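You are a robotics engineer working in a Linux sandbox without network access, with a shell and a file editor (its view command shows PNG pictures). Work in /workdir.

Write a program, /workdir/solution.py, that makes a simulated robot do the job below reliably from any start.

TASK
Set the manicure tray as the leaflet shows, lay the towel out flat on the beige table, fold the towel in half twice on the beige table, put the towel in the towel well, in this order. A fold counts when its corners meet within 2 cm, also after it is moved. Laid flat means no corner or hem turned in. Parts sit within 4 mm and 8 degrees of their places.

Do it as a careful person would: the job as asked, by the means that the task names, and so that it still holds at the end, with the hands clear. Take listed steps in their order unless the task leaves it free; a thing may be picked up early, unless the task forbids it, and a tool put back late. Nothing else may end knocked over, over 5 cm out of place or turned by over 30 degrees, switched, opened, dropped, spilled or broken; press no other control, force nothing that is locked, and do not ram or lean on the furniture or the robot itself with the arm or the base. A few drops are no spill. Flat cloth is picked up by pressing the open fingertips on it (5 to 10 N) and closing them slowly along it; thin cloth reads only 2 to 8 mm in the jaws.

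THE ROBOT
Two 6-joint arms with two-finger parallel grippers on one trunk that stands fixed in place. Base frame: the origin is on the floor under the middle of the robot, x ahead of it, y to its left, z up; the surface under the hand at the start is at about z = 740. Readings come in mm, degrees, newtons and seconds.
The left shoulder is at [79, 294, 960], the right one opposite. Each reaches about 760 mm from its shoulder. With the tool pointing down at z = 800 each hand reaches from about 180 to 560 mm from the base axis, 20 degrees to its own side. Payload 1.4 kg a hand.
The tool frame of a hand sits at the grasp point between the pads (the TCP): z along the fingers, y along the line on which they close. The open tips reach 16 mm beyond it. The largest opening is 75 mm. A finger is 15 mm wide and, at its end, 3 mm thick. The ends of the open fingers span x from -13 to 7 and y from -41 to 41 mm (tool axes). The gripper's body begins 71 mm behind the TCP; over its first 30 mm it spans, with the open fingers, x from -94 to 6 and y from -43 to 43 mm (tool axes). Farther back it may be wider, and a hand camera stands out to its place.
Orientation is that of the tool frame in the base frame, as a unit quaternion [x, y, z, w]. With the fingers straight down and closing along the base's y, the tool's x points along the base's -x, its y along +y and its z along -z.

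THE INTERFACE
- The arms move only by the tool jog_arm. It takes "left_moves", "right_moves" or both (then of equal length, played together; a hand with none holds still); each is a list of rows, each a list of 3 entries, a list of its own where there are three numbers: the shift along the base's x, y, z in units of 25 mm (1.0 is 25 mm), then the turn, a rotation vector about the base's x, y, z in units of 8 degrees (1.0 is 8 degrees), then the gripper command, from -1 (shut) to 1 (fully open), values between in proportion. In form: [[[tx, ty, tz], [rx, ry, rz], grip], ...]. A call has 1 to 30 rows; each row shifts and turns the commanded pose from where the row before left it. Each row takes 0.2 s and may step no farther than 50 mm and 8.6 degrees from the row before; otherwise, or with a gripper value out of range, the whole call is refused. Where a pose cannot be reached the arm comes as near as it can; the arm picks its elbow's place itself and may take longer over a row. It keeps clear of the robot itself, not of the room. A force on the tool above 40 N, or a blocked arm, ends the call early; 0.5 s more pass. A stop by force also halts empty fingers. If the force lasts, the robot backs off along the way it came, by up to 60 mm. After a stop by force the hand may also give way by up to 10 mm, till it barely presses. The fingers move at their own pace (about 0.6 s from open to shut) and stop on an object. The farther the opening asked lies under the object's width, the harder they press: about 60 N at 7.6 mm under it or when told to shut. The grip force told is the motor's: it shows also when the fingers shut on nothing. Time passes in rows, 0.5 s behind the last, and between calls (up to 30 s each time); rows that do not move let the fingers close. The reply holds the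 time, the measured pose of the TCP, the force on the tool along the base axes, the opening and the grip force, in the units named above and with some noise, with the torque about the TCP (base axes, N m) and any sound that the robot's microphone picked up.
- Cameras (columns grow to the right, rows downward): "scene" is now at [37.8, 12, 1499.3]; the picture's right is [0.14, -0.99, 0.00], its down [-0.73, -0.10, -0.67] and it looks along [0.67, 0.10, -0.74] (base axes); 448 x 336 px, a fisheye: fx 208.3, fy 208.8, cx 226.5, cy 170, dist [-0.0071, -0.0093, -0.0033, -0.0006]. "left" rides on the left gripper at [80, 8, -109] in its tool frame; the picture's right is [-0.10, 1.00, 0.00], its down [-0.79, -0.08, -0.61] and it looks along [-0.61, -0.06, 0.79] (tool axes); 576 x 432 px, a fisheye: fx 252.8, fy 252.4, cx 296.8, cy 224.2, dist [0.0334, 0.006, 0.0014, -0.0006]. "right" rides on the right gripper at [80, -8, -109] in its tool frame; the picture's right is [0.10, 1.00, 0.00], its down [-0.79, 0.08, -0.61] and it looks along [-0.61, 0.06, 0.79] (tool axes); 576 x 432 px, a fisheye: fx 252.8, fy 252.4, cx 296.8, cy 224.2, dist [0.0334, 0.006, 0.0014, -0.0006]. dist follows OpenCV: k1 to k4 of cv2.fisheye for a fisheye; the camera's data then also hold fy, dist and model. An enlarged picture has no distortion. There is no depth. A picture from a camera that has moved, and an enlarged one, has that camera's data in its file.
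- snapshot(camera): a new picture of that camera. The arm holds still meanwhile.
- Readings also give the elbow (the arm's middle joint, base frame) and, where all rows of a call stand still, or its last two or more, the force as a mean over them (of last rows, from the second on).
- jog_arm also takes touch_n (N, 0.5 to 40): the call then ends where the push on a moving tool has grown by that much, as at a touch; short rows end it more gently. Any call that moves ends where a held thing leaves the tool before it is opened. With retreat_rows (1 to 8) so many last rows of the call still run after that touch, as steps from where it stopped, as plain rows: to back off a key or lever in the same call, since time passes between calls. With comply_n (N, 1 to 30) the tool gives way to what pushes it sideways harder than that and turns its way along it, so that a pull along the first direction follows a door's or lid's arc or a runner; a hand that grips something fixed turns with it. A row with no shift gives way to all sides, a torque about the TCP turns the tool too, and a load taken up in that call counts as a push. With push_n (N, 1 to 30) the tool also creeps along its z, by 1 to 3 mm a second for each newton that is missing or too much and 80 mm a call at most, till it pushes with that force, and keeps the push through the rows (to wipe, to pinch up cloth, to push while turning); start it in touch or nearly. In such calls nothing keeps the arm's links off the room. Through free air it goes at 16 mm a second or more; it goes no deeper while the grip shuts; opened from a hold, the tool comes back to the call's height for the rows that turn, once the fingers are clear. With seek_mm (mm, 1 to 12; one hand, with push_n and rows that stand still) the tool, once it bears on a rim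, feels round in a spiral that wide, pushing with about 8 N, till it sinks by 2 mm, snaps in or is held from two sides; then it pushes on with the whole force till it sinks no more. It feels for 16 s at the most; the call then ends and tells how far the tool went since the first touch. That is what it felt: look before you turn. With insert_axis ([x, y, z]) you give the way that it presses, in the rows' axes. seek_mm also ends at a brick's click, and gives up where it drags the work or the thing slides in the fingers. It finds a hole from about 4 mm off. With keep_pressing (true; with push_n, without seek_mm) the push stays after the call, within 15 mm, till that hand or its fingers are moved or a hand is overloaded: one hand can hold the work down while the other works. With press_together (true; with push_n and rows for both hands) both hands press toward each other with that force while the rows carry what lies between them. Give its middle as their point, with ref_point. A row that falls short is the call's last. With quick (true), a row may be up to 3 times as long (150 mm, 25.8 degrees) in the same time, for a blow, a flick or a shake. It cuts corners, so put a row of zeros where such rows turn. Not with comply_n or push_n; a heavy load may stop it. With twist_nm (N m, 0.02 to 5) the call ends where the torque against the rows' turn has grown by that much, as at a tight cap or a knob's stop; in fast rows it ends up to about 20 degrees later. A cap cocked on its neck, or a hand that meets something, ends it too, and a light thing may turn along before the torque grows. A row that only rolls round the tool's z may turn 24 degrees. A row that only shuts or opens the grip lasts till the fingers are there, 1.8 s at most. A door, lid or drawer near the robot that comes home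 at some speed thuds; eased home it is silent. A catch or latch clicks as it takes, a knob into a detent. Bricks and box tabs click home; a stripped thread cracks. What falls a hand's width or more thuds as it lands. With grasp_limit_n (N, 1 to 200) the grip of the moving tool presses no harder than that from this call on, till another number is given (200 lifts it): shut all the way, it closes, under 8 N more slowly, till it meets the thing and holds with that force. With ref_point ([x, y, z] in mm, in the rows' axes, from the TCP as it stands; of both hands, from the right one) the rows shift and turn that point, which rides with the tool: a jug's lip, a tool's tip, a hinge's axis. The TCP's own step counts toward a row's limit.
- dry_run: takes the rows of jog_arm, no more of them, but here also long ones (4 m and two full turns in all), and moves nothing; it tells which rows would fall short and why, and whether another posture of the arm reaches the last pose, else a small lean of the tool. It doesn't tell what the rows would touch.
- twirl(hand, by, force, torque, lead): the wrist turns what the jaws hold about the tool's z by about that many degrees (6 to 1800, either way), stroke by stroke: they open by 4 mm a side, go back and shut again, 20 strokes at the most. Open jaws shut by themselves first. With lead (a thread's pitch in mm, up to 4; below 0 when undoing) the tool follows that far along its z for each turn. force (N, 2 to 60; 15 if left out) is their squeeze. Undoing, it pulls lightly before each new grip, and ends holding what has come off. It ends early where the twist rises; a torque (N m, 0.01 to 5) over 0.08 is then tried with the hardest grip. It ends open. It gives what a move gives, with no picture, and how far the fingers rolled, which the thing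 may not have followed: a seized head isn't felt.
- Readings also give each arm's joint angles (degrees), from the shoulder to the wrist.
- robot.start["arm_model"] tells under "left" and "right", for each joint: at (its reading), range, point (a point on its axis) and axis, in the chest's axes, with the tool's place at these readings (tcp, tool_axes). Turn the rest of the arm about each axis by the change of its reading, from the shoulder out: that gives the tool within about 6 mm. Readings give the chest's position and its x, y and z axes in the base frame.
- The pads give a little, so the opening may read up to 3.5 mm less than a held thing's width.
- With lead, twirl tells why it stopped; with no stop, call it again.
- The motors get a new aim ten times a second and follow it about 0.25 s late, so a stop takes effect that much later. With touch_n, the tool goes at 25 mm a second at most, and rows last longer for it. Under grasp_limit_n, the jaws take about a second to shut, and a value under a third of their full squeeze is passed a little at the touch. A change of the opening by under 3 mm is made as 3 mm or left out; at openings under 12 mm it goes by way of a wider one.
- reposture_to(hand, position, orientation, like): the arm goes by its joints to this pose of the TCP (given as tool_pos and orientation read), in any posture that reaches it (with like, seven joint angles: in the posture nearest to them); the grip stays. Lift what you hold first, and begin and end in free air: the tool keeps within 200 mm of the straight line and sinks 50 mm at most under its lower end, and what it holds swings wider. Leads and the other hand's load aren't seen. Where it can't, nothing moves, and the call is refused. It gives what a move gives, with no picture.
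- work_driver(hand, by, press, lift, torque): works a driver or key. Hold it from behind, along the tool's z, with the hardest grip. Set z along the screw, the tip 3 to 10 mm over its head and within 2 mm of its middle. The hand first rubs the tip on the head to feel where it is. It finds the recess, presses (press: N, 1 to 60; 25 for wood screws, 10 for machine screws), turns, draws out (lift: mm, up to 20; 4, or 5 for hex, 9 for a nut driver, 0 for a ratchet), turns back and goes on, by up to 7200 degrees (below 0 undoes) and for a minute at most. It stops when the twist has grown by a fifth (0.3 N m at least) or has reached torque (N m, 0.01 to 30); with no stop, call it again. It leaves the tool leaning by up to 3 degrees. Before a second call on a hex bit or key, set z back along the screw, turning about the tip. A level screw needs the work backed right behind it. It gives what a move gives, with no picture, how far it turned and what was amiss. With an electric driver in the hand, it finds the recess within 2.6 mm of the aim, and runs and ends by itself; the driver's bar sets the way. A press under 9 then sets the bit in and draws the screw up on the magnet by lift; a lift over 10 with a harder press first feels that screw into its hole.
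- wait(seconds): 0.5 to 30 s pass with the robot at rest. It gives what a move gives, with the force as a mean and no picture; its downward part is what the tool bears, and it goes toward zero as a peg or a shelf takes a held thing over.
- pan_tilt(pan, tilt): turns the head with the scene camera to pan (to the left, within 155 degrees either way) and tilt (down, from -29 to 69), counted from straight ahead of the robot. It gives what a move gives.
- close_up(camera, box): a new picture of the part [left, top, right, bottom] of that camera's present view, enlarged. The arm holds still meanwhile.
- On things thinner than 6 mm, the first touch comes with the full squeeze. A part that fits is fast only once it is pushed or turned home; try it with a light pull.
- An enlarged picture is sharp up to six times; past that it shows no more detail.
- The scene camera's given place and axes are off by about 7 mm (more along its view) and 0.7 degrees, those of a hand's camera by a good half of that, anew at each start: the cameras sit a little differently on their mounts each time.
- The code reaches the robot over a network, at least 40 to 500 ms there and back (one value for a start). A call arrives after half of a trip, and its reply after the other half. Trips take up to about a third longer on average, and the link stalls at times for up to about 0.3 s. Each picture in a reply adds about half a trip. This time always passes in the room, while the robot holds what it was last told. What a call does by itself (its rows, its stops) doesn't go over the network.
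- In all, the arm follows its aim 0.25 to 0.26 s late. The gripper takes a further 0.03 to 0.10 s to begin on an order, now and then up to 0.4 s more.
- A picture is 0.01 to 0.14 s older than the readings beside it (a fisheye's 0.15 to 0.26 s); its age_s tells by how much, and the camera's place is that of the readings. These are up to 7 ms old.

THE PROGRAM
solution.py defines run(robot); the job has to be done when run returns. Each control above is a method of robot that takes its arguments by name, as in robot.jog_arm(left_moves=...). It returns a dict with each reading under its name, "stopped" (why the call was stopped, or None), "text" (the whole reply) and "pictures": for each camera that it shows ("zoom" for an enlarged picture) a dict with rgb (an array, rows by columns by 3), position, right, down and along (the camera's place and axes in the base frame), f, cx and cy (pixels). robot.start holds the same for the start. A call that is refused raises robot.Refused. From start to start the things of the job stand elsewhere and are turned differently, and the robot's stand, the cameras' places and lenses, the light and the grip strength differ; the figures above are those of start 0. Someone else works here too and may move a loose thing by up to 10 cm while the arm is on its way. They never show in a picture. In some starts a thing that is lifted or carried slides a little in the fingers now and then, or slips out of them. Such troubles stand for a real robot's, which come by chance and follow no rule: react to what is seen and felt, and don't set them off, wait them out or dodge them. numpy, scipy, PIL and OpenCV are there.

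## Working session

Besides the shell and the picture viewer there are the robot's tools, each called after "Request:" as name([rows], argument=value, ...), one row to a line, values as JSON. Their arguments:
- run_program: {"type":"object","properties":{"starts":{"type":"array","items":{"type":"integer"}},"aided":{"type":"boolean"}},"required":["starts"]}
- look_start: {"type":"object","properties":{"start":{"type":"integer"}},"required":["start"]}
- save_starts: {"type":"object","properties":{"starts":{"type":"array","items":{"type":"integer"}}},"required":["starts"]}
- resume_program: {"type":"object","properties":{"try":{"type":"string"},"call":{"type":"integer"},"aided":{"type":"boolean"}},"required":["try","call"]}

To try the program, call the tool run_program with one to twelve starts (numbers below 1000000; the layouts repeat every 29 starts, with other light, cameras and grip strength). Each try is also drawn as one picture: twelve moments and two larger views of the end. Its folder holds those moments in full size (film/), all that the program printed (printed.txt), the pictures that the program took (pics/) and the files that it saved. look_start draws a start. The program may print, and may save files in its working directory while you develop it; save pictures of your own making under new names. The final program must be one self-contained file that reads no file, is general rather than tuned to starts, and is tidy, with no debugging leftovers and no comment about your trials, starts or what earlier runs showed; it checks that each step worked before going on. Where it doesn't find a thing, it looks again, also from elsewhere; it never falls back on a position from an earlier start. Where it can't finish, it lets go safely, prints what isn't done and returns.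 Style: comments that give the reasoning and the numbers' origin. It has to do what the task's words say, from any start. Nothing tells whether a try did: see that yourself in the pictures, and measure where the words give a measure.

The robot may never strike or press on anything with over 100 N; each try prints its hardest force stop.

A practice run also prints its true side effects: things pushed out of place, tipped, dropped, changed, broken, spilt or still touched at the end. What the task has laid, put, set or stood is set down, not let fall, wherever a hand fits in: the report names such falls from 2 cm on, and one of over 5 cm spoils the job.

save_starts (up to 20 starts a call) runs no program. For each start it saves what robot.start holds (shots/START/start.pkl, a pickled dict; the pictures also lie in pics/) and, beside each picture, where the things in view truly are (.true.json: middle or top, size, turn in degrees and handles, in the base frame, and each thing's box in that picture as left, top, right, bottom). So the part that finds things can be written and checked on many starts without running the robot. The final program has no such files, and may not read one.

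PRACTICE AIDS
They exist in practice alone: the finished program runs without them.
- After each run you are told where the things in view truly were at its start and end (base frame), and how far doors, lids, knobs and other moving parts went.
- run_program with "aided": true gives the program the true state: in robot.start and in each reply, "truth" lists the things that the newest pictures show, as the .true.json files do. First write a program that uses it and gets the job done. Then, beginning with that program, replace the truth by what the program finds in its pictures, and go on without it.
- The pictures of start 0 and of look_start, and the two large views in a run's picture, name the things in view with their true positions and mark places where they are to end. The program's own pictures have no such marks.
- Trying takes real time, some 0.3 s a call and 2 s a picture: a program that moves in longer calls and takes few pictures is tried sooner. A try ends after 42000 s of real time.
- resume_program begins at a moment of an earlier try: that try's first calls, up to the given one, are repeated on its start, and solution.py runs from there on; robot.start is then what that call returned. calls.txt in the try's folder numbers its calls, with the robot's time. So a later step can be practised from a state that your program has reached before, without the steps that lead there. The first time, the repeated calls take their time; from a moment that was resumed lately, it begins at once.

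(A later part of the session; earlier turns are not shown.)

```bash
cd /workdir; cat src/m_cloth.py src/o_fold.py
```

```text
CLOTH_Z = TABLE_Z + 4.0                         # the top of one layer
LAYER = 3.0                                     # one layer's thickness under a finger


def at(xy, z):
    return np.array([xy[0], xy[1], z], float)


def direction(v):
    return np.degrees(np.arctan2(v[..., 1], v[..., 0]))


def left_of(v):
    return np.array([-v[1], v[0]])


def nearness(gaps):
    """Cost of coming near things; under 6 mm it outweighs all else."""
    return 0.04 * np.clip(25 - gaps, 0, None) ** 2 + 1000 * (gaps < 6)


def strain(arm, joints):
    """Cost of coming near the joints' limits."""
    return 0.15 * np.clip(10 - arm.margin(np.asarray(joints)), 0, None) ** 2


class Pinch:
    """Where the hand stands as it closes on cloth.

    On a heap (no layers given) both fingers close on xy. At a hem the inner finger
    pins the layers at xy while the outer one sweeps along the table and pushes them up."""

    def __init__(self, xy, inward, yaw, pitch, opening, layers):
        self.xy, self.inward, self.opening, self.layers = np.array(xy[:2]), inward, opening, layers
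        self.yaw, self.pitch, self.R, self.edge = yaw, pitch, tool_R(yaw, pitch), np.clip(0.6 * pitch - 3, -9, 6)
        self.hold = np.array([self.edge, 0.0, 13.0])        # where the cloth leaves the fingers (tool axes)
        self.cost = self.askew = 0.0

    def pose(self, width):
        # The hand leans so that both fingers bear, till the cloth has buckled up between them.
        width = max(width, 5.0 + 2 * LAYER * self.layers)
        turn = rot(np.cross(self.inward, UP) * math.asin(LAYER * self.layers / max(width, 0.6 * self.opening)))
        middle = at(self.xy, TABLE_Z + LAYER * max(self.layers, 1)) - turn @ self.inward * width / 2 * (self.layers > 0)
        return middle - turn @ self.R @ [self.edge, 0, TIP], turn @ self.R

    def hover(self):
        p, R = self.pose(self.opening)
        return p + 45 * UP, R

    def turned(self, inward):
        """The tool's axes once the cloth is turned, lying level, to run along inward."""
        return rz(direction(inward) - direction(self.inward) + self.askew) @ self.R

    def closing(self, inward):
        return direction(self.turned(inward)[:, 1])


class Postures:
    """Ways for an arm to hold cloth at about one point, with their costs."""

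    def __init__(self, points, axes, joints, gaps, cost=None, shapes=None):
        self.points, self.axes, self.joints, self.gaps, self.cost, self.shapes = points, axes, joints, gaps, cost, shapes


class Carriage:
    """The postures in which an arm can hold cloth along a way, and the best run through them."""

    PITCH, ROLL, SPIN = combinations([-20, -10, 0, 12, 25, 38, 50, 62, 75, 90], [-40, -25, -12, 0, 12, 25, 40], range(-108, 109, 18))
    # Where the hand has no room, the cloth may be held this far off the way.
    DODGES = np.array([[0, 0, 0], [0, 15, 8], [0, -15, 0], [0, 0, 25], [-30, 10, 0], [0, 15, 45], [-60, 15, 10], [0, 0, 75]], float)

    LEANS = np.array([ry(a) @ rx(b) for a in (-30, -20, -10, 0, 10, 20, 30) for b in (-12, 0, 12)])

    def __init__(self, room, arm, pinch, points, inward, level):
        self.layers = [Postures(points[:1], arm.pose()[1][None], arm.joints()[None], room.gaps_to_things(arm, [arm.joints()], 10.0)[0])]
        hold, wanted = pinch.hold, pinch.R if inward is None else pinch.turned(inward)
        for k, point in enumerate(points[1:], 1):
            R = np.vstack([tool_R(arm.heading(point), self.PITCH, self.ROLL) @ rz(self.SPIN), wanted @ self.LEANS])
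            # Jaws that end turned against the cloth, or that slant it, leave it twisted.
            late = (k / (len(points) - 1)) ** 4
            slant, turn = np.degrees(np.arccos(np.clip(R[:, 2] @ wanted[2], -1, 1))), wrap(direction(R[..., 1]) - direction(wanted[:, 1]))
            awkward = (0, late, 1)[level] * 0.025 * slant ** 2 + (inward is not None) * late * (0.02 * turn ** 2 + 0.5 * (level > 0) * np.abs(turn))
            found = []
            for dodge in self.DODGES:
                joints = arm.inverse(point + dodge - R @ hold, R)
                # Only postures that the arm can get to from the last point are worth testing.
                some = (arm.margin(joints) > 3) & (spatial.distance.cdist(joints, self.layers[-1].joints, "chebyshev").min(1) < 45)
                if some.any():
                    gaps, (centres, radii) = room.gaps_to_things(arm, joints[some], 10.0)
                    cost = awkward[some] + strain(arm, joints[some]) + nearness(gaps) + (0.4 + 0.6 * late) * np.linalg.norm(dodge)
                    best = np.argsort(cost)[:400]
                    found.append((np.tile(point + dodge, (len(best), 1)), R[some][best], joints[some][best], gaps[best],
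                                  cost[best], centres[:, best].swapaxes(0, 1)))
                    if cost.min() < 25 + 0.7 * np.linalg.norm(dodge):
                        break
            if not found:
                raise NoWay("the cloth cannot be carried so far")
            *columns, centres = map(np.concatenate, zip(*found))
            self.layers.append(Postures(*columns, (centres.swapaxes(0, 1), radii)))
        self.keys = self.shapes = None

    def choose(self, others=None, caution=0.0):
        """Picks tool axes that change little and keep clear of the other arm's shapes."""
        best, backs = np.zeros(1), []
        for k, (last, layer) in enumerate(zip(self.layers, self.layers[1:])):
            turn = np.arccos(np.clip((layer.axes.reshape(-1, 9) @ last.axes.reshape(-1, 9).T - 1) / 2, -1, 1))
            # The camera, 150 mm from the cloth, must not swing farther than there is room at both ends.
            swing = np.clip(150 * turn - np.clip(layer.gaps[:, None], 8, None) - np.clip(last.gaps, 8, None), 0, None)
            total = (best + 0.008 * np.degrees(turn) ** 2 + 0.05 * swing ** 2
                     + 0.002 * spatial.distance.cdist(layer.joints, last.joints, "sqeuclidean"))
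            best = total.min(1) + layer.cost + (nearness(gaps_between(layer.shapes, others[k]) - caution) if others else 0)
            backs.append(total.argmin(1))
        k, self.keys, self.shapes = best.argmin(), [], []
        for layer, back in zip(self.layers[:0:-1], backs[::-1]):
            self.keys.insert(0, (layer.points[k], layer.axes[k]))
            self.shapes.insert(0, (layer.shapes[0][:, k], layer.shapes[1]))
            k = back[k]
        self.keys.insert(0, (self.layers[0].points[0], self.layers[0].axes[0]))


class ClothHands:
    """Pinching, carrying and letting go of cloth with one hand or both."""

    def __init__(self, rig):
        self.rig, self.room = rig, rig.room
        self.held = {}                          # the pinch of each arm that holds cloth

    def pinches(self, arm, xy, inward, opening, layers=0, give=40, end=None, beside=()):
        """The ways to pinch at xy, closing within give degrees of inward, the best first.

        With end, (place, inward), the wrist must also have room to turn the cloth that way;
        beside are the shapes of the other arm where that is to come."""
        found = []
        for off, sense, pitch in zip(*combinations(range(-give, give + 1, 10), (-90, 90), (-30, -20, -10, 0, 10, 20, 30, 38, 44, 49))):
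            way = rz(off) @ at(inward, 0)
            pinch = Pinch(xy, way, direction(way) + sense, pitch, opening, layers)
            pinch.askew, pinch.cost = off, 16 * (off / max(give, 1)) ** 2 + 0.012 * pitch ** 2 * (1.5 if pitch < 0 else 1)
            if end:
                pinch.cost += min(0.1 * max(abs(wrap(pinch.closing(end[1]) - 90 - arm.heading(end[0]))) - 95, 0) ** 2, 120)
            found.append(pinch)
        costs = np.array([pinch.cost for pinch in found])
        for width, poses in ((opening, [p.hover() for p in found]), (opening, [p.pose(opening) for p in found]),
                             (10.0, [p.pose(10.0) for p in found])):
            joints = arm.inverse(*map(np.array, zip(*poses)))
            costs[arm.margin(joints) < 2] = np.inf
            some = costs < 300
            if some.any():
                gaps, shapes = self.room.gaps_to_things(arm, joints[some], width)
                for other in [self.room.other_arm(arm), *beside]:
                    gaps = np.minimum(gaps, gaps_between(shapes, other))
                costs[some] += (nearness(gaps) + strain(arm, joints[some])) / 3
        for pinch, cost in zip(found, costs):
            pinch.cost = cost
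        return [found[k] for k in np.argsort(costs) if costs[k] < 300]

    def take(self, arm, xy, inward, opening, layers=0, give=40, end=None, beside=(), check=None):
        """Pinches the cloth; jaws that stay empty try again, wider and deeper.

        A heap looks longer than it is by its height's shadow, so there they try nearer to the head."""
        for more in (0.0, 7.0, 14.0):
            ways = self.pinches(arm, xy + more * (inward if layers else -3 * unit(xy)), inward, min(opening + more, 75.0), layers, give, end, beside)
            for pinch in ways[:2] + ways[3::4][:4]:
                try:
                    down = [arm.inverse(*pinch.pose(mm)) for mm in (pinch.opening, 10.0)]
                    self.room.travel(arm, arm.inverse(*pinch.hover()), pinch.opening, then=down)
                    break
                except NoWay:
                    continue
            else:
                raise Trouble("the %s hand cannot get at the cloth" % arm.hand)
            if check and not more:
                check()
            self.held[arm] = pinch
            if self.pinch(arm, pinch) > EMPTY + 0.5:
                return pinch
            self.let_go({arm: np.zeros(2)}, 30.0)
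        raise Trouble("the %s hand got no cloth" % arm.hand)

    def pinch(self, arm, pinch):
        """Presses the open tips on the cloth and closes them slowly; returns what the jaws read."""
        p, R = pinch.pose(pinch.opening)
        arm.through([(p + 12 * UP, R)], step=12.0)
        arm.settle(p + 12 * UP, R, mm=1.5, tries=2)
        way = arm.commands(arm.solve(line([arm.pose(), (p, R)], 4.0)))
        push = arm.pressing([0, 0, -max(6.0, 3.5 + pinch.layers)])
        widths = list(np.arange(pinch.opening - 4, 4, -4.0)) + [0.0] * 3
        closing = arm.commands(arm.solve([pinch.pose(mm) for mm in widths]), arm.inverse(p, R))
        try:
            drive({arm: (way + [way[-1] + push * k for k in (0.5, 1, 1)] + [q + push for q in closing],
                         [grip_for(mm) for mm in [pinch.opening] * (3 + len(way)) + widths])}, grasp_limit_n=200)
        except Trouble:
            if arm.opening >= EMPTY:
                raise
        return arm.opening

    def holding(self, arm):
        p, R = arm.pose()
        return p + R @ self.held[arm].hold

    def plan_carry(self, ways, spacing, step, inward, level):
        """True joint angles for each row, {arm: joints}, that take the cloth along its ways."""
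        points = {arm: np.vstack([self.holding(arm), way]) for arm, way in ways.items()}
        length = np.max([np.linalg.norm(np.diff(p, axis=0), axis=1) for p in points.values()], 0)
        marks = np.concatenate([[0.0]] + [k + np.linspace(0, 1, int(mm / spacing) + 2)[1:] for k, mm in enumerate(length)])
        runs = {arm: Carriage(self.room, arm, self.held[arm], np.array([np.interp(marks, np.arange(len(p)), c) for c in p.T]).T,
                              inward and inward[arm], level) for arm, p in points.items()}
        first, second = list(runs.values())[0], list(runs.values())[-1]
        if first is second:
            first.choose([self.room.other_arm(*ways)] * len(marks), self.room.caution)
        else:
            # Each arm in turn makes the best of where the other has chosen to be.
            second.choose()
            for one, other in ((first, second), (second, first)) * 2:
                one.choose(other.shapes, self.room.caution)
        keys = {arm: run.keys for arm, run in runs.items()}
        rows = np.max([[max(mm / step, deg / 6.0, 0.5) for mm, deg in map(pose_gap, way[:-1], way[1:])] for way in keys.values()], 0)
        ends = np.r_[0, np.cumsum(rows)]
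        # Speed rises over the first three rows and falls over the last three, so that the cloth swings little.
        count = int(ends[-1]) + 4
        speed = np.minimum(1, np.minimum(np.arange(count) + 1, count - np.arange(count)) / 4)
        times = np.interp(np.cumsum(speed) / speed.sum() * ends[-1], ends, np.arange(len(ends)))
        poses = {arm: [between(way[k], way[k + 1], t - k) for t in times for k in [min(int(t), len(way) - 2)]] for arm, way in keys.items()}
        return {arm: arm.solve([(p - R @ self.held[arm].hold, R) for p, R in way]) for arm, way in poses.items()}

    def carry(self, ways, step=20.0, inward=None, level=0, still=2, exact=False):
        """Takes the held cloth through points, {arm: points}, the hands in step with each other.

        With inward, {arm: direction}, the hands turn the cloth so; with level 1 it ends level, with 2 it stays so.
        With exact, nothing moves unless they can end within 18 mm and 15 degrees of what is asked."""
        for caution, spacing in ((0.0, 65.0), (10.0, 40.0), (24.0, 28.0)):
            with self.room.careful(caution):
                joints = self.plan_carry(ways, spacing, step, inward, level)
            gaps = [self.room.gaps_to_things(arm, [arm.joints()] + way, 10.0)[0] for arm, way in joints.items()]
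            if all(g.min() > min(g[0], 6.0) - 5 for g in gaps) and allowed(joints):
                break
        else:
            raise NoWay("no clear way to carry the cloth")
        for arm, way in joints.items() if exact else ():
            (p, R), pinch = arm.forward(way[-1]), self.held[arm]
            if np.linalg.norm(p + R @ pinch.hold - ways[arm][-1]) > 18 or abs(wrap(direction(R[:, 1]) - pinch.closing(inward[arm]))) > 15:
                raise NoWay("the hand cannot bring the cloth there")
        commands = {arm: arm.commands(way) for arm, way in joints.items()}
        drive({arm: (way + way[-1:] * still, [arm.grip] * (len(way) + still)) for arm, way in commands.items()})
        if min(arm.opening for arm in ways) < EMPTY:
            raise Trouble("the cloth slipped out")

    def let_go(self, ways, opening=50.0, wipe=0.0):
        """Opens with the inner finger at rest, then wipes the hem outward and rises; {arm: outward}."""
        plans = {}
        for arm, outward in ways.items():
            p, R = arm.pose()
            out = at(outward, 0)
            spread = (opening - arm.opening) / 2 * abs(R[:, 1] @ out)
            offsets = [out * spread * t for t in (0.2, 0.5, 0.8, 1, 1)] + [out * (spread + wipe * t) + 8 * UP for t in (0, 0.33, 0.66, 1)]
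            offsets += [offsets[-1] + mm * UP for mm in (10, 25, 45)]
            joints = [arm.joints()]
            least = min(self.room.gaps(arm, joints, opening)[0] - 1, 12.0)
            for d in offsets:
                # Where a thing or a joint's limit is in the way, the hand only rises.
                here = arm.forward(joints[-1])[0]
                for q in (arm.inverse(p + d, R), arm.inverse(at(here, p[2] + d[2]), R), joints[-1]):
                    if arm.margin(q) > 0 and self.room.gaps(arm, [q], opening)[0] > least:
                        break
                joints.append(q)
            widths = arm.opening + (opening - arm.opening) * np.minimum(1, np.arange(1, len(joints)) / 3.5)
            plans[arm] = arm.commands(joints[1:]), [grip_for(mm) for mm in widths]
            self.held.pop(arm, None)
        drive(plans)


# Outlines (length and width) between which the corners of a fold can meet within 2 cm. True
# folds measure 172 by 268 and 180 by 140, with the layers' thickness and the tubes at the creases.
FOLDED = {1: ((160, 255), (186, 286)), 2: ((160, 122), (198, 158))}
INNER_SHIFT, EDGE_DEPTH = 10.0, 44.0


class Folding:
    """Folds the flat towel twice and puts it in the well.

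    Each flap is let go a little above the layer under it: there the pinched loop springs
    open freely, while on the cloth it would stay as a wave or drag that layer along."""

    def __init__(self, towel):
        self.towel, self.rig, self.hands, self.arm = towel, towel.rig, towel.hands, towel.left
        R, p = tray_pose(self.rig.tray)
        self.well, self.to_holes = (p + R @ at(WELL_CENTRE, 0))[:2], R[:2, 1]
        self.side, self.site = self.choose_site()

    def edge_hold(self, side, middle, ahead, length, width):
        """Where the second fold takes the left edge (side 1) or the right one: both layers, near its middle."""
        outward = side * left_of(ahead)
        return middle + (70 - length / 2) * ahead + (width / 2 - EDGE_DEPTH) * outward, -outward, EDGE_DEPTH + 14, 2, 10

    def choose_site(self):
        """The side at which the second fold starts, and a site with room for that even if the towel lands 12 mm off."""
        best = np.inf, 1, self.towel.site
        for cost, site in sites(self.rig, 210):
            for side in (1, -1):
                total = cost
                for off in (12, 0):
                    ways = total < best[0] and self.hands.pinches(self.arm, *self.edge_hold(side, site.at(100, 130 + side * off), site.ahead, 172, 266))
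                    total += 0.12 * ways[0].cost if ways else 50 if off else np.inf
                best = min(best, (total, side, site), key=lambda choice: choice[0])
        return best[1:]

    def is_folded(self, outline, times):
        sizes, (low, high) = outline.rectangle()[2], FOLDED[times]
        return (sizes > low).all() and (sizes < high).all() and outline.area > 0.86 * sizes.prod()

    def beyond_well(self, outline):
        """By how many mm the outline passes the well's rim."""
        return (np.abs((outline.points - self.well) @ np.c_[left_of(self.to_holes), self.to_holes]) - WELL_HALF).max()

    def first_fold(self, hem):
        """Hangs the towel from its near hem, lays its lower half down, and brings the held hem back to the free one."""
        towel, site = self.towel, self.site
        towel.take_hem(hem)
        towel.carry_hem(hem, [(40, HANG + 45), (-10, HANG + 45)], 24, still=4, site=site)
        # The way goes a little too far at first, so that the free hem is drawn out flat.
        towel.carry_hem(hem, [(0, HANG + 10), (120, HANG - 45), (225, 122), (205, 132)], 14, 1, site=site)
        tips = [tip.xy for tip in towel.see().tips() if tip.crisp]
        right, left = (min(tips, key=lambda xy: np.linalg.norm(xy - site.at(15, across)), default=site.origin) for across in (0, TOWEL_SHORT))
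        if abs(np.linalg.norm(left - right) - TOWEL_SHORT) > 20:
            raise Trouble("the free hem has not come down flat")
        across = unit(left - right)
        # In the second fold the inner layer needs 20 mm less cloth, so it is laid toward the side that stays.
        landed = Site((right + left - across * TOWEL_SHORT) / 2 - (self.side * INNER_SHIFT + 6) * across, -left_of(across))
        towel.carry_hem(hem, [(166, 130), (104, 86), (DEPTH - 6, DROP)], 10, 1, site=landed)
        self.hands.let_go({arm: -landed.ahead for arm in hem.holds})

    def second_fold(self, outline):
        """Takes both layers at a side edge, near their corners, and lays them over on the other edge."""
        middle, ahead, (length, width) = outline.rectangle()
        hold = self.edge_hold(self.side, middle, ahead, length, width)
        outward, reach = -hold[1], width / 2 - EDGE_DEPTH
        near = hold[0] - reach * outward
        self.hands.take(self.arm, *hold, check=self.towel.still_there)
        # Up and down at about 45 degrees the flap hangs slack and pulls at nothing.
        way = [(0.8 * reach, 0, 30), (0, 2, reach + 14), (3 - 0.55 * reach, 3, 0.45 * reach + 30), (9 - reach, 4, 44)]
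        self.hands.carry({self.arm: [at(near + s * outward + k * ahead, TABLE_Z + z) for s, k, z in way]}, 10, {self.arm: -outward}, 2)
        self.hands.let_go({self.arm: -outward})

    def put_in_well(self, outline):
        """Carries the towel by its four hems, which keeps them in place, and draws it in over a rim so that it trails."""
        arm, hands, floor = self.arm, self.hands, TABLE_Z + TRAY_FLOOR
        middle, ahead, (length, _) = outline.rectangle()
        hold, hang, lengthwise = length / 2 - 58, length - 58, left_of(self.to_holes)
        pinch = hands.take(arm, middle - hold * ahead, ahead, 73.0, 4.7, 10, check=self.towel.still_there)
        over = middle + (0.6 * hang - hold) * ahead
        hands.carry({arm: [at(middle + (10 - hold) * ahead, TABLE_Z + 50), at(over, TABLE_Z + hang + 15), at(over, 1000)]}, 14, {arm: ahead}, 2)
        for lead in sorted((lengthwise, -lengthwise), key=lambda way: abs(wrap(pinch.closing(-way) - 90 - arm.heading(self.well)))):
            way = [at(self.well + (hold + s) * lead, z) for s, z in
                   ((-200, 1000), (-200, floor + hang + 50), (-130, floor + 125), (-55, floor + 72), (0, floor + 36))]
            try:
                hands.carry({arm: way}, 12, {arm: -lead}, 2, exact=True)
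                return hands.let_go({arm: lead})
            except NoWay:
                continue
        hands.carry({arm: [at(over, TABLE_Z + hang + 50), at(middle - (hold + 20) * ahead, TABLE_Z + 36)]}, 12, {arm: ahead}, 2)
        hands.let_go({arm: -ahead})
        raise Trouble("the hand finds no way into the well")

    def finish(self):
        """Looks, and takes the step that what it sees calls for, till the towel is in the well."""
        towel, done, folds = self.towel, [], 0
        for _ in range(26):
            if done[-1:] == [self.put_in_well]:
                beyond = self.beyond_well(towel.look(TABLE_Z + 22))
                if beyond > 12:
                    raise Trouble("the towel lies %.0f mm over the well's rim" % beyond)
                return
            outline = towel.look()
            if folds and self.is_folded(outline, folds) and done[-3:] != [None] * 3:
                step, arguments = self.second_fold if folds == 1 else self.put_in_well, (outline,)
            else:
                step, arguments = towel.next_step(outline, done, folds > 0)
                folds = 0
                if step == towel.lay_toward and towel.is_flat(outline) and towel.plan_hem(*arguments, self.site):
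                    step = self.first_fold
            try:
                towel.last = step.__name__
                step(*arguments)
                done.append(step)
                folds += step in (self.first_fold, self.second_fold)
            except Trouble as trouble:
                done.append(None)
                towel.put_down(trouble)
        raise Trouble("the towel would not lie flat and fold")
```

```bash
cd /workdir; cat src/n_towel.py
```

```text
TOWEL_LONG, TOWEL_SHORT = 332.0, 260.0
DEPTH, INSET = 40.0, 15.0                       # a corner is pinned this far behind its hem and from its side
HANG = TOWEL_LONG - DEPTH
# Let go from this height, a pinched loop springs open; on the table it would stay as a wave or roll under.
DROP = 34.0
LEFT_SHOULDER, RIGHT_SHOULDER = np.array([60.0, 300.0]), np.array([60.0, -300.0])


class Outline:
    """The towel's outline on the table, in mm, with its pointed places."""

    def __init__(self, points):
        self.points = points                    # 1 mm apart, anticlockwise
        self.area = abs(cv2.contourArea(points.astype(np.float32)))
        self.middle = points.mean(0)

    def angles(self, span):
        """The inner angle at each point between the points span mm before and after it."""
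        back, on = np.roll(self.points, span, 0) - self.points, np.roll(self.points, -span, 0) - self.points
        return np.degrees(np.arctan2(on[:, 0] * back[:, 1] - on[:, 1] * back[:, 0], (on * back).sum(1))) % 360

    def tips(self):
        sharp = self.angles(6) + self.angles(10) + self.angles(18)
        least = sharp == ndimage.minimum_filter1d(sharp, 41, mode="wrap")
        return [Tip(self, k) for k in np.nonzero(least & (self.angles(10) < 140))[0]]

    def farthest(self, xy):
        return Tip(self, np.linalg.norm(self.points - xy, axis=1).argmax())

    def nearest(self, xy):
        return np.linalg.norm(self.points - xy, axis=1).argmin()

    def edge_hold(self, k):
        """A hold on a straight side, where one layer lies or two."""
        inward = left_of(unit(self.points[(k + 25) % len(self.points)] - self.points[k - 25]))
        return self.points[k] + DEPTH * inward, inward, DEPTH + 14, 1.5, 20

    def stretch(self, first, last):
        """The points from one index on to another."""
        return self.points[np.arange(first, first + (last - first) % len(self.points) + 1) % len(self.points)]

    def rectangle(self):
        """Middle, the axis nearest to the base's x, and the sizes along and across it."""
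        middle, sizes, turn = cv2.minAreaRect(self.points.astype(np.float32))
        swap = abs(wrap(turn, 180)) > 45
        return np.array(middle), rz(wrap(turn, 90))[:2, 0], np.array(sizes[::-1] if swap else sizes)


class Tip:
    """A pointed place on an outline. It is crisp if two straight hems meet there squarely."""

    def __init__(self, outline, index):
        self.index, self.xy = index, outline.points[index]
        before, after = outline.stretch(index - 45, index - 8), outline.stretch(index + 8, index + 45)
        self.inward = unit(unit(before[20] - self.xy) + unit(after[-21] - self.xy))
        if self.inward @ left_of(after[0] - before[-1]) < 0:
            self.inward = -self.inward
        self.hems = ways = unit(before[:10].mean(0) - before[-10:].mean(0)), unit(after[-10:].mean(0) - after[:10].mean(0))
        self.angle = math.degrees(math.acos(np.clip(ways[0] @ ways[1], -1, 1)))
        blunt = max(abs((self.xy - side.mean(0)) @ left_of(way)) for side, way in zip((before, after), ways))
        self.crisp = bool(abs(self.angle - 90) < 17 and blunt < 5)


class Hem:
    """A stretch of an outline that may be a hem, and the ways to hold each of its ends.

    A crisp corner or a straight side is one layer. Any other place may be turned under, so two
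    are taken there. A hold is (inset from the end, place, inward, opening, layers, give)."""

    def __init__(self, outline, first, last):
        self.length = np.linalg.norm(last.xy - first.xy)
        along = (last.xy - first.xy) / self.length
        self.inward, self.ends, corners = left_of(along), [], []
        bow = np.abs((outline.stretch(first.index, last.index) - first.xy) @ self.inward).max()
        for tip, way, (own_way, own_inward) in ((first, along, first.hems[::-1]), (last, -along, last.hems)):
            corners.append(tip.crisp and own_way @ way > 0.7)
            if corners[-1]:
                holds = [(mm, tip.xy + DEPTH * own_inward + mm * own_way, own_inward, DEPTH + 14, 1, 30) for mm in (INSET, 30, 48)]
            elif tip.angle < 140:
                crosswise = left_of(tip.inward) * np.sign(left_of(tip.inward) @ self.inward)
                holds = [(30, tip.xy + 30 * self.inward + 30 * way, self.inward, 64.0, 2, 30)]
                holds += [(mm, tip.xy + mm * tip.inward, crosswise, 48.0, 0, 90) for mm in (28, 50)]
            else:
                depth, layers = (DEPTH, 1) if bow < 7 else (27, 2)
                holds = [(mm, tip.xy + depth * self.inward + mm * way, self.inward, 56.0, layers, 30) for mm in (0, 25)]
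            self.ends.append(holds)
        # The right hand takes the end that is nearer to it.
        self.sense = 1 if np.linalg.norm(first.xy - RIGHT_SHOULDER) > np.linalg.norm(last.xy - RIGHT_SHOULDER) else -1
        self.ends, corners, self.crisp = self.ends[::-self.sense], corners[::-self.sense], sum(corners)
        self.whole = self.crisp == 2 and self.length > TOWEL_SHORT - 28
        # A wavy hem is up to a twelfth longer than it looks. Cloth that is left over hangs beyond the end that is no corner.
        self.cloth = TOWEL_SHORT + 4 if self.whole else min(self.length * (1 + min(bow, 12) / 150), TOWEL_SHORT)
        self.start = (TOWEL_SHORT - self.cloth) * (1 - corners[0] + corners[1]) / 2
        # The free hem comes to lie toward the robot; sides that face elsewhere are more likely folds.
        self.cost = bow + 0.2 * abs(self.length - TOWEL_SHORT) + 30 * (2 - self.crisp) + 8 * (1 - self.inward[0])
        self.holds = self.across = self.beside = None


def hems_of(outline):
    """The likely hems, the best first: between two tips, or from one tip along a side.

    A side is followed for as long as it is straight. In a heap it is followed for 195 mm:
    that is well short of the hem's other corner, where the next hem lies beneath."""
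    tips, count = [tip for tip in outline.tips() if tip.angle < 125], len(outline.points)
    pairs = [(a, b) for a in tips for b in tips
             if 150 < np.linalg.norm(a.xy - b.xy) < TOWEL_SHORT + (22 if a.crisp and b.crisp else -25)]
    for tip in tips:
        for sense in (1, -1):
            onward = (tip.index + sense * np.arange(count // 2)) % count
            side = outline.points[onward] - tip.xy
            far = np.maximum.accumulate(np.linalg.norm(side, axis=1))
            straight = [k for k in range(115, 246, 10) if tip.crisp and k < len(side)
                        and np.abs(side[:k] @ left_of(unit(side[k]))).max() < 6]
            for k in {k - 15 for k in straight[-1:]} | {(far > 195).argmax()} - {0}:
                pairs.append((tip, Tip(outline, onward[k]))[::sense])
    hems = [Hem(outline, a, b) for a, b in pairs if (b.index - a.index) % count < np.linalg.norm(a.xy - b.xy) + 90]
    return sorted(hems, key=lambda hem: hem.cost)


class Site:
    """A place for the flat towel: its near right corner, and the ways along and across it."""

    def __init__(self, origin, ahead):
        self.origin, self.ahead, self.left = np.array(origin), np.array(ahead), left_of(ahead)

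    def at(self, along, across):
        return self.origin + along * self.ahead + across * self.left

    def reach(self, radius):
        """How far along the right hem the right hand gets, within this radius of its shoulder."""
        d = self.at(0, INSET) - RIGHT_SHOULDER
        return math.sqrt(max(radius ** 2 - (d @ self.left) ** 2, 0.0)) - d @ self.ahead


def sites(rig, length):
    """Sites between the tray and the wall with their costs, the best first.

    They are turned so that the right hand reaches along all of one: it gets 740 mm from its
    shoulder in the air, and 650 mm on the table."""
    x, y, turn = combinations(np.arange(230, 365, 10.0), np.arange(0, 340, 8.0), np.arange(-20, 11, 5.0))
    axes, origin = rz(turn), np.c_[x, y, np.full(len(x), CLOTH_Z)]

    def place(along, across):
        return origin + along * axes[..., 0] + across * axes[..., 1]

    border = np.array([place(u, 0) for u in range(0, length + 1, 30)] + [place(u, v) for u in (0, length) for v in range(0, 261, 52)])
    things = np.min([solid.distance(border) for name, solid in rig.room.solids.items() if name != "wall"], (0, 1))
    front, wall = border[..., 0].min(0) - rig.front, rig.side - border[..., 1].max(0)
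    short = [(740 - np.linalg.norm(place(length, INSET)[:, :2] - RIGHT_SHOULDER, axis=1), 1.0), (things - 30, 0.4), (front - 28, 0.5),
             (630 - np.linalg.norm(place(DEPTH, INSET)[:, :2] - RIGHT_SHOULDER, axis=1), 2.0), (wall - 50, np.where(x < rig.front + 215, 1.0, 0.3)),
             (things - 10, 20.0), (front - 12, 5.0), (wall - 10, 5.0), (x - 245, 0.3), (-turn, 0.5 * (length > TOWEL_LONG))]
    cost = 0.3 * np.abs(turn) + 0.05 * x + 0.01 * y - sum(weight * np.minimum(room, 0) for room, weight in short)
    return [(cost[k], Site(origin[k, :2], axes[k, :2, 0])) for k in np.argsort(cost)[:200]]


class Towel:
    def __init__(self, rig):
        self.rig, self.hands = rig, ClothHands(rig)
        self.left, self.right = rig.arms["left"], rig.arms["right"]
        self.site = sites(rig, 360)[0][1]
        self.patch = None

    @staticmethod
    def purple(rgb, table):
        c = log_colour(rgb) - table
        return np.minimum(c[..., 2] - c[..., 1], 3 * (c[..., 0] - c[..., 1]) + 0.3)

    def look(self, z=CLOTH_Z - 1):
        self.rig.rest_both()
        return self.see(z)

    def rough_plan(self):
        return Plan(self.rig.overview(), (100, -700), (950, 640), CLOTH_Z, 4.0)

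    def see(self, z=CLOTH_Z - 1):
        rig, plan = self.rig, self.rough_plan()
        self.patch = self.purple(plan.rgb, rig.table_colour()) > 0.25
        rough = self.outline(plan, rig.table_colour()).points
        low, high = rough.min(0) - 25, rough.max(0) + 25
        view = rig.close_view(np.array([[x, y, CLOTH_Z] for x in (low[0], high[0]) for y in (low[1], high[1])]), 0)
        self.plan = Plan(view, low, high, z, 0.7)
        return self.outline(self.plan, rig.table_colour())

    def still_there(self):
        """Raises if over 15 square cm of purple now show more than 16 mm from where it was seen."""
        now = self.purple(self.rough_plan().rgb, self.rig.table_colour()) > 0.4
        if (ndimage.binary_opening(now, iterations=2) & ~ndimage.binary_dilation(self.patch, iterations=4)).sum() > 95:
            raise Trouble("the towel has been moved")

    def outline(self, plan, table):
        """The outline of the largest purple patch, drawn half way between its colour and the table's."""
        score = cv2.GaussianBlur(self.purple(plan.rgb, table) * plan.seen, (0, 0), 0.8)
        level = 0.5 * np.median(score[score > 0.3]) if (score > 0.3).any() else 1.0
        rings = cv2.findContours((score > level).astype(np.uint8), cv2.RETR_EXTERNAL, cv2.CHAIN_APPROX_NONE)[0]
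        ring = max(rings, key=cv2.contourArea, default=None)
        if ring is None or cv2.contourArea(ring) * plan.mm ** 2 < 2000:
            raise Trouble("the towel is not in view")
        ring = ring[:, 0] if cv2.contourArea(ring, oriented=True) > 0 else ring[::-1, 0]
        ring = ndimage.gaussian_filter1d(plan.to_mm(ring), 1.2, axis=0, mode="wrap")
        along = np.r_[0, np.cumsum(np.linalg.norm(np.diff(np.vstack([ring, ring[:1]]), axis=0), axis=1))]
        return Outline(np.array([np.interp(np.arange(0, along[-1]), along[:-1], c, period=along[-1]) for c in ring.T]).T)

    def is_flat(self, outline):
        sizes = np.sort(outline.rectangle()[2])
        return (sum(tip.crisp for tip in outline.tips()) == 4 and outline.area > 0.92 * sizes.prod()
                and outline.area > 0.955 * TOWEL_LONG * TOWEL_SHORT)

    def plan_hem(self, hem, site=None):
        """Picks a hold for each hand such that both fit at once; tells whether there is such a pair."""
        site, hands = site or self.site, self.hands
        goals = [(site.at(150, across), hem.sense * site.ahead) for across in (INSET, TOWEL_SHORT - INSET)]
        best = np.inf
        for right_inset, *right in hem.ends[0]:
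            # The best pinch at each pitch: the steeper ones leave the left hand more room.
            for pinch in list({way.pitch: way for way in hands.pinches(self.right, *right, goals[0])[::-1]}.values())[::-1]:
                joints = [self.right.inverse(*pose) for pose in (pinch.hover(), pinch.pose(10.0))]
                centres, radii = arm_shapes(self.right, joints, pinch.opening)
                shapes = [(centres[:, k], radii + 3) for k in (0, 1)]
                for left_inset, *left in hem.ends[1]:
                    # Each mm of cloth that hangs beyond a hand counts like one of crowding.
                    cost = pinch.cost + 2 * (right_inset + left_inset)
                    ways = hands.pinches(self.left, *left, goals[1], shapes) if cost + 8 < best else []
                    if ways and cost + ways[0].cost < best:
                        best, hem.beside = cost + ways[0].cost, shapes
                        hem.holds = {self.right: (*right, goals[0]), self.left: (*left, goals[1])}
                        hem.across = {self.right: hem.start + right_inset, self.left: hem.start + hem.cloth - left_inset}
        return best < np.inf

    def take_hem(self, hem):
        self.hands.take(self.left, *hem.holds[self.left], hem.beside, self.still_there)
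        self.hands.take(self.right, *hem.holds[self.right], check=self.still_there)
        self.hands.carry({arm: [self.hands.holding(arm) + 60 * UP] for arm in hem.holds}, 22)

    def tip_hold(self, tip, depths=(28, 45, 65)):
        """How the left hand can take a tip, or None: a crisp one along its middle line, a bunched one from both sides."""
        holds = [(tip.xy + 50 * tip.inward, tip.inward, 60.0, 1, 30)] * tip.crisp
        holds += [(tip.xy + depth * tip.inward, left_of(tip.inward), 48.0, 0, 70) for depth in depths]
        return next((hold for hold in holds if self.hands.pinches(self.left, *hold)), None)

    def carry_hem(self, hem, way, step, level=0, still=2, site=None):
        """Both hands take the held hem through points given as (along the site, height)."""
        site = site or self.site
        ways = {arm: np.array([at(site.at(along, hem.across[arm]), TABLE_Z + height)
                               for along, height in way]) for arm in (self.right, self.left)}
        # High up, the left hand has to pass the window sill.
        high = (ways[self.left][:, 2] > 900) & (ways[self.left][:, 0] < self.rig.front + 290)
        ways[self.left][high, 1] = np.minimum(ways[self.left][high, 1], self.rig.side - 66)
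        self.hands.carry(ways, step, {arm: hem.sense * site.ahead for arm in ways}, level, still)

    def lay_toward(self, hem):
        """Hangs the towel from a short hem and lays it toward the robot, dragging it a little to smooth it."""
        self.take_hem(hem)
        far = min(HANG + 95, self.site.reach(738))
        self.carry_hem(hem, [(far / 2, HANG + 55), (far, HANG + 40)], 24, still=4)
        self.carry_hem(hem, [(far - 5, HANG + 10), (far - 150, HANG - 55), (DEPTH + 55, 70), (DEPTH - 6, DROP)], 16, 1)
        self.hands.let_go({self.right: -self.site.ahead, self.left: -self.site.ahead})

    def turn_over(self, hem):
        """Hangs the towel from a short hem and lays it away from the robot: the free hem comes to lie near.

        The way falls slowly at first, so that the free hem trails and is not overrun."""
        self.take_hem(hem)
        self.carry_hem(hem, [(40, HANG + 60), (-20, HANG + 60)], 24, still=4)
        far, end = min(HANG + 20, self.site.reach(730)), min(HANG + 20, self.site.reach(675))
        self.carry_hem(hem, [(-10, HANG + 25), (180, HANG - 50), (far, max(60, HANG + 60 - far)), (end, 16)], 16, 1)
        self.hands.let_go({self.right: self.site.ahead, self.left: self.site.ahead}, 40.0)

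    def pull(self, hold, way, turn):
        """The left hand drags the towel along the table by one hold, and turns with it."""
        arm, inward = self.left, rz(turn)[:2, :2] @ hold[1]
        self.hands.take(arm, *hold, check=self.still_there)
        start = self.hands.holding(arm)[:2]
        self.hands.carry({arm: [at(start + 15 * unit(way), TABLE_Z + 22), at(start + way, TABLE_Z + DROP)]}, 14, {arm: inward}, 1)
        self.hands.let_go({arm: -inward * (hold[3] > 0)})

    def crowding(self, points, room, front):
        """By how many mm these points (any number of sets) lack so much room to things, and to the table's front."""
        rig, raised = self.rig, np.concatenate([points, np.full_like(points[..., :1], CLOTH_Z)], -1)
        things = np.min([solid.distance(raised) for solid in rig.room.solids.values()], 0)
        return np.maximum(np.maximum(room - things, rig.front + front - points[..., 0]), 0).max(-1)

    def out_of_reach(self, ends):
        """Roughly by how many mm two hands fail to get at these pairs of points."""
        ends = np.stack([ends, ends[..., ::-1, :]])
        right, left = ends[..., 0, :], ends[..., 1, :]
        lacks = [np.linalg.norm(right - RIGHT_SHOULDER, axis=-1) - 590, np.linalg.norm(left - LEFT_SHOULDER, axis=-1) - 560,
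                 255 - np.linalg.norm(left - LEFT_SHOULDER, axis=-1), 285 - ends[..., 0].min(-1),
                 2 * (np.abs(wrap(direction(left - right) - 65)) - 45)]
        return (np.maximum(lacks, 0).sum(0) + 2.5 * self.crowding(ends, 60, 55)).min(0)

    def plan_shift(self, outline, hem):
        """The pull that brings the hem best within reach of both hands, or None.

        A heap is pulled by the hem itself, so that this stays in the open, and the hem's other end
        trails. A towel that is spread out slides as one sheet from any edge: then the point that
        trails is its centre of percussion."""
        ends = np.array([end[0][1] for end in hem.ends])
        holds = [(hold[1:], other) for end, other in zip(hem.ends, ends[::-1]) for hold in end[:2]]
        if outline.area > 0.55 * TOWEL_LONG * TOWEL_SHORT:
            gyration = np.mean(np.sum((outline.points - outline.middle) ** 2, 1)) / 2
            holds = [hold for hold, _ in holds] + [outline.edge_hold(k) for k in np.nonzero(outline.angles(45) > 160)[0][::35]]
            holds = [(hold, outline.middle - r * gyration / (r @ r)) for hold in holds for r in [hold[0] - outline.middle]]
        askew, length = combinations(np.arange(-60, 61, 10.0), np.arange(30, 201, 15.0))
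        best = self.out_of_reach(ends) + 0.5 * self.crowding(outline.points[::20], 15, 15) - 5, None
        for hold, trailing in holds:
            lever = hold[0] - trailing
            ways = length[:, None] * (rz(askew)[:, :2, :2] @ unit(lever))
            turns = askew - 2 * np.degrees(np.arctan(np.tan(np.radians(askew / 2)) * np.exp(-length / np.linalg.norm(lever))))
            moved = (hold[0] + ways)[:, None] + (np.vstack([ends, hold[0], outline.points[::20]]) - hold[0]) @ rz(-turns)[:, :2, :2]
            cost = (self.out_of_reach(moved[:, :2]) + self.crowding(moved[:, 2:3], 60, 45) + 0.5 * self.crowding(moved[:, 3:], 15, 15)
                    + np.maximum(np.linalg.norm(moved[:, 2] - LEFT_SHOULDER, axis=1) - 600, 0) + 0.06 * length + 0.1 * np.abs(askew))
            k = cost.argmin()
            ways_in = cost[k] < best[0] and self.hands.pinches(self.left, *hold)
            if ways_in and cost[k] + 0.1 * ways_in[0].cost < best[0]:
                best = cost[k] + 0.1 * ways_in[0].cost, (hold, ways[k], turns[k])
        return best[1]

    def shift(self, *pull):
        self.pull(*pull)

    def smooth(self, outline):
        """Drags a towel that is nearly flat by one short hem: waves and rolled hems behind it run out.

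        It goes away from the robot if it lies near, else back to the site."""
        middle, ahead, (length, _) = outline.rectangle()
        short = self.site.at(length / 2 + 20, TOWEL_SHORT / 2) - middle
        way = short if short @ ahead < -45 else ahead * np.clip(2 * (TOWEL_LONG - length) + 60, 70, 130)
        self.pull(outline.edge_hold(outline.nearest(middle + ahead * np.sign(way @ ahead) * length / 2)), way, 0.0)

    def draw_out(self, outline, turn):
        """Hangs the towel from one point and lays it toward the robot: its farthest corner trails.

        Crisp and far tips go first: a fold opens only from its crease, which lies on the far side.
        Each turn takes another tip, so that the same heap does not come back."""
        arm, site = self.left, self.site
        tips = sorted(outline.tips() + [outline.farthest(outline.middle)], key=lambda tip: -tip.xy[0] - 400 * tip.crisp)
        holds = [hold for hold in map(self.tip_hold, tips[:4]) if hold] + [(outline.middle, site.left, 60.0, 0, 90)]
        self.hands.take(arm, *holds[turn % len(holds)], check=self.still_there)
        start, far, end = self.hands.holding(arm), site.at(min(520, 765 - site.origin[0]), 150), site.at(50, 65)
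        self.hands.carry({arm: [start + 60 * UP, at((start[:2] + far) / 2, 1080), at(far, 1160)]}, 28, still=4)
        self.hands.carry({arm: [at(far + (end - far) * 0.33, 1050), at(site.at(75, 70), 775), at(end, 758)]}, 22)
        self.hands.let_go({arm: -site.ahead}, 40.0, 12.0)

    def next_step(self, outline, done, folded):
        """What the towel's outline allows next, and with what; done are the steps so far, None for a failed one."""
        hems = [hem for hem in hems_of(outline) if hem.cost < 120][:6]
        stuck = done[-2:] == [None] * 2 or [step for step in done if step != self.shift][-4:] == [self.turn_over] * 4 or folded
        length, width = outline.rectangle()[2]
        if (outline.area > 0.8 * TOWEL_LONG * TOWEL_SHORT and length > width and not self.is_flat(outline)
                and (done[-1:] == [self.lay_toward] or done[-2:] == [self.lay_toward, self.smooth])):
            return self.smooth, (outline,)
        # A far better hem that is out of reach is worth dragging the towel for, three times at most.
        pull = None if stuck or done[-3:] == [self.shift] * 3 else False
        for hem in hems * (not stuck):
            if hem.cost > hems[0].cost + 22 and pull is False:
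                pull = self.plan_shift(outline, hems[0])
                if pull:
                    return self.shift, pull
            if self.plan_hem(hem):
                ready = hem.whole and hem.sense > 0 and done[-2:] != [self.lay_toward] * 2
                return self.lay_toward if ready else self.turn_over, (hem,)
        pull = hems and pull is False and self.plan_shift(outline, hems[0])
        if pull:
            return self.shift, pull
        return self.draw_out, (outline, done.count(self.draw_out) + done.count(None) // 3)

    def put_down(self, trouble):
        """After a mishap: lowers what is still held on to the table, and lets go."""
        print("Towel:", trouble)
        for arm in list(self.hands.held):
            if arm.opening < EMPTY:
                self.hands.let_go({arm: np.zeros(2)}, 40.0)
        held = list(self.hands.held)
        if held and max(self.hands.holding(arm)[2] for arm in held) > TABLE_Z + 40:
            if len(held) == 2:
                self.hands.let_go({held.pop(held.index(self.right)): np.zeros(2)}, 40.0)
            arm, end = held[0], self.site.at(60, 90 if held[0] is self.left else 30)
            self.rig.go_rest("right" if arm is self.left else "left")
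            height = self.hands.holding(arm)[2] - TABLE_Z
            far = end + self.site.ahead * min(height, 200)
            self.hands.carry({arm: [at(far, TABLE_Z + max(height, 60)), at(end, TABLE_Z + 20)]}, 20)
        if held:
            self.hands.let_go({arm: np.zeros(2) for arm in held}, 40.0)
```

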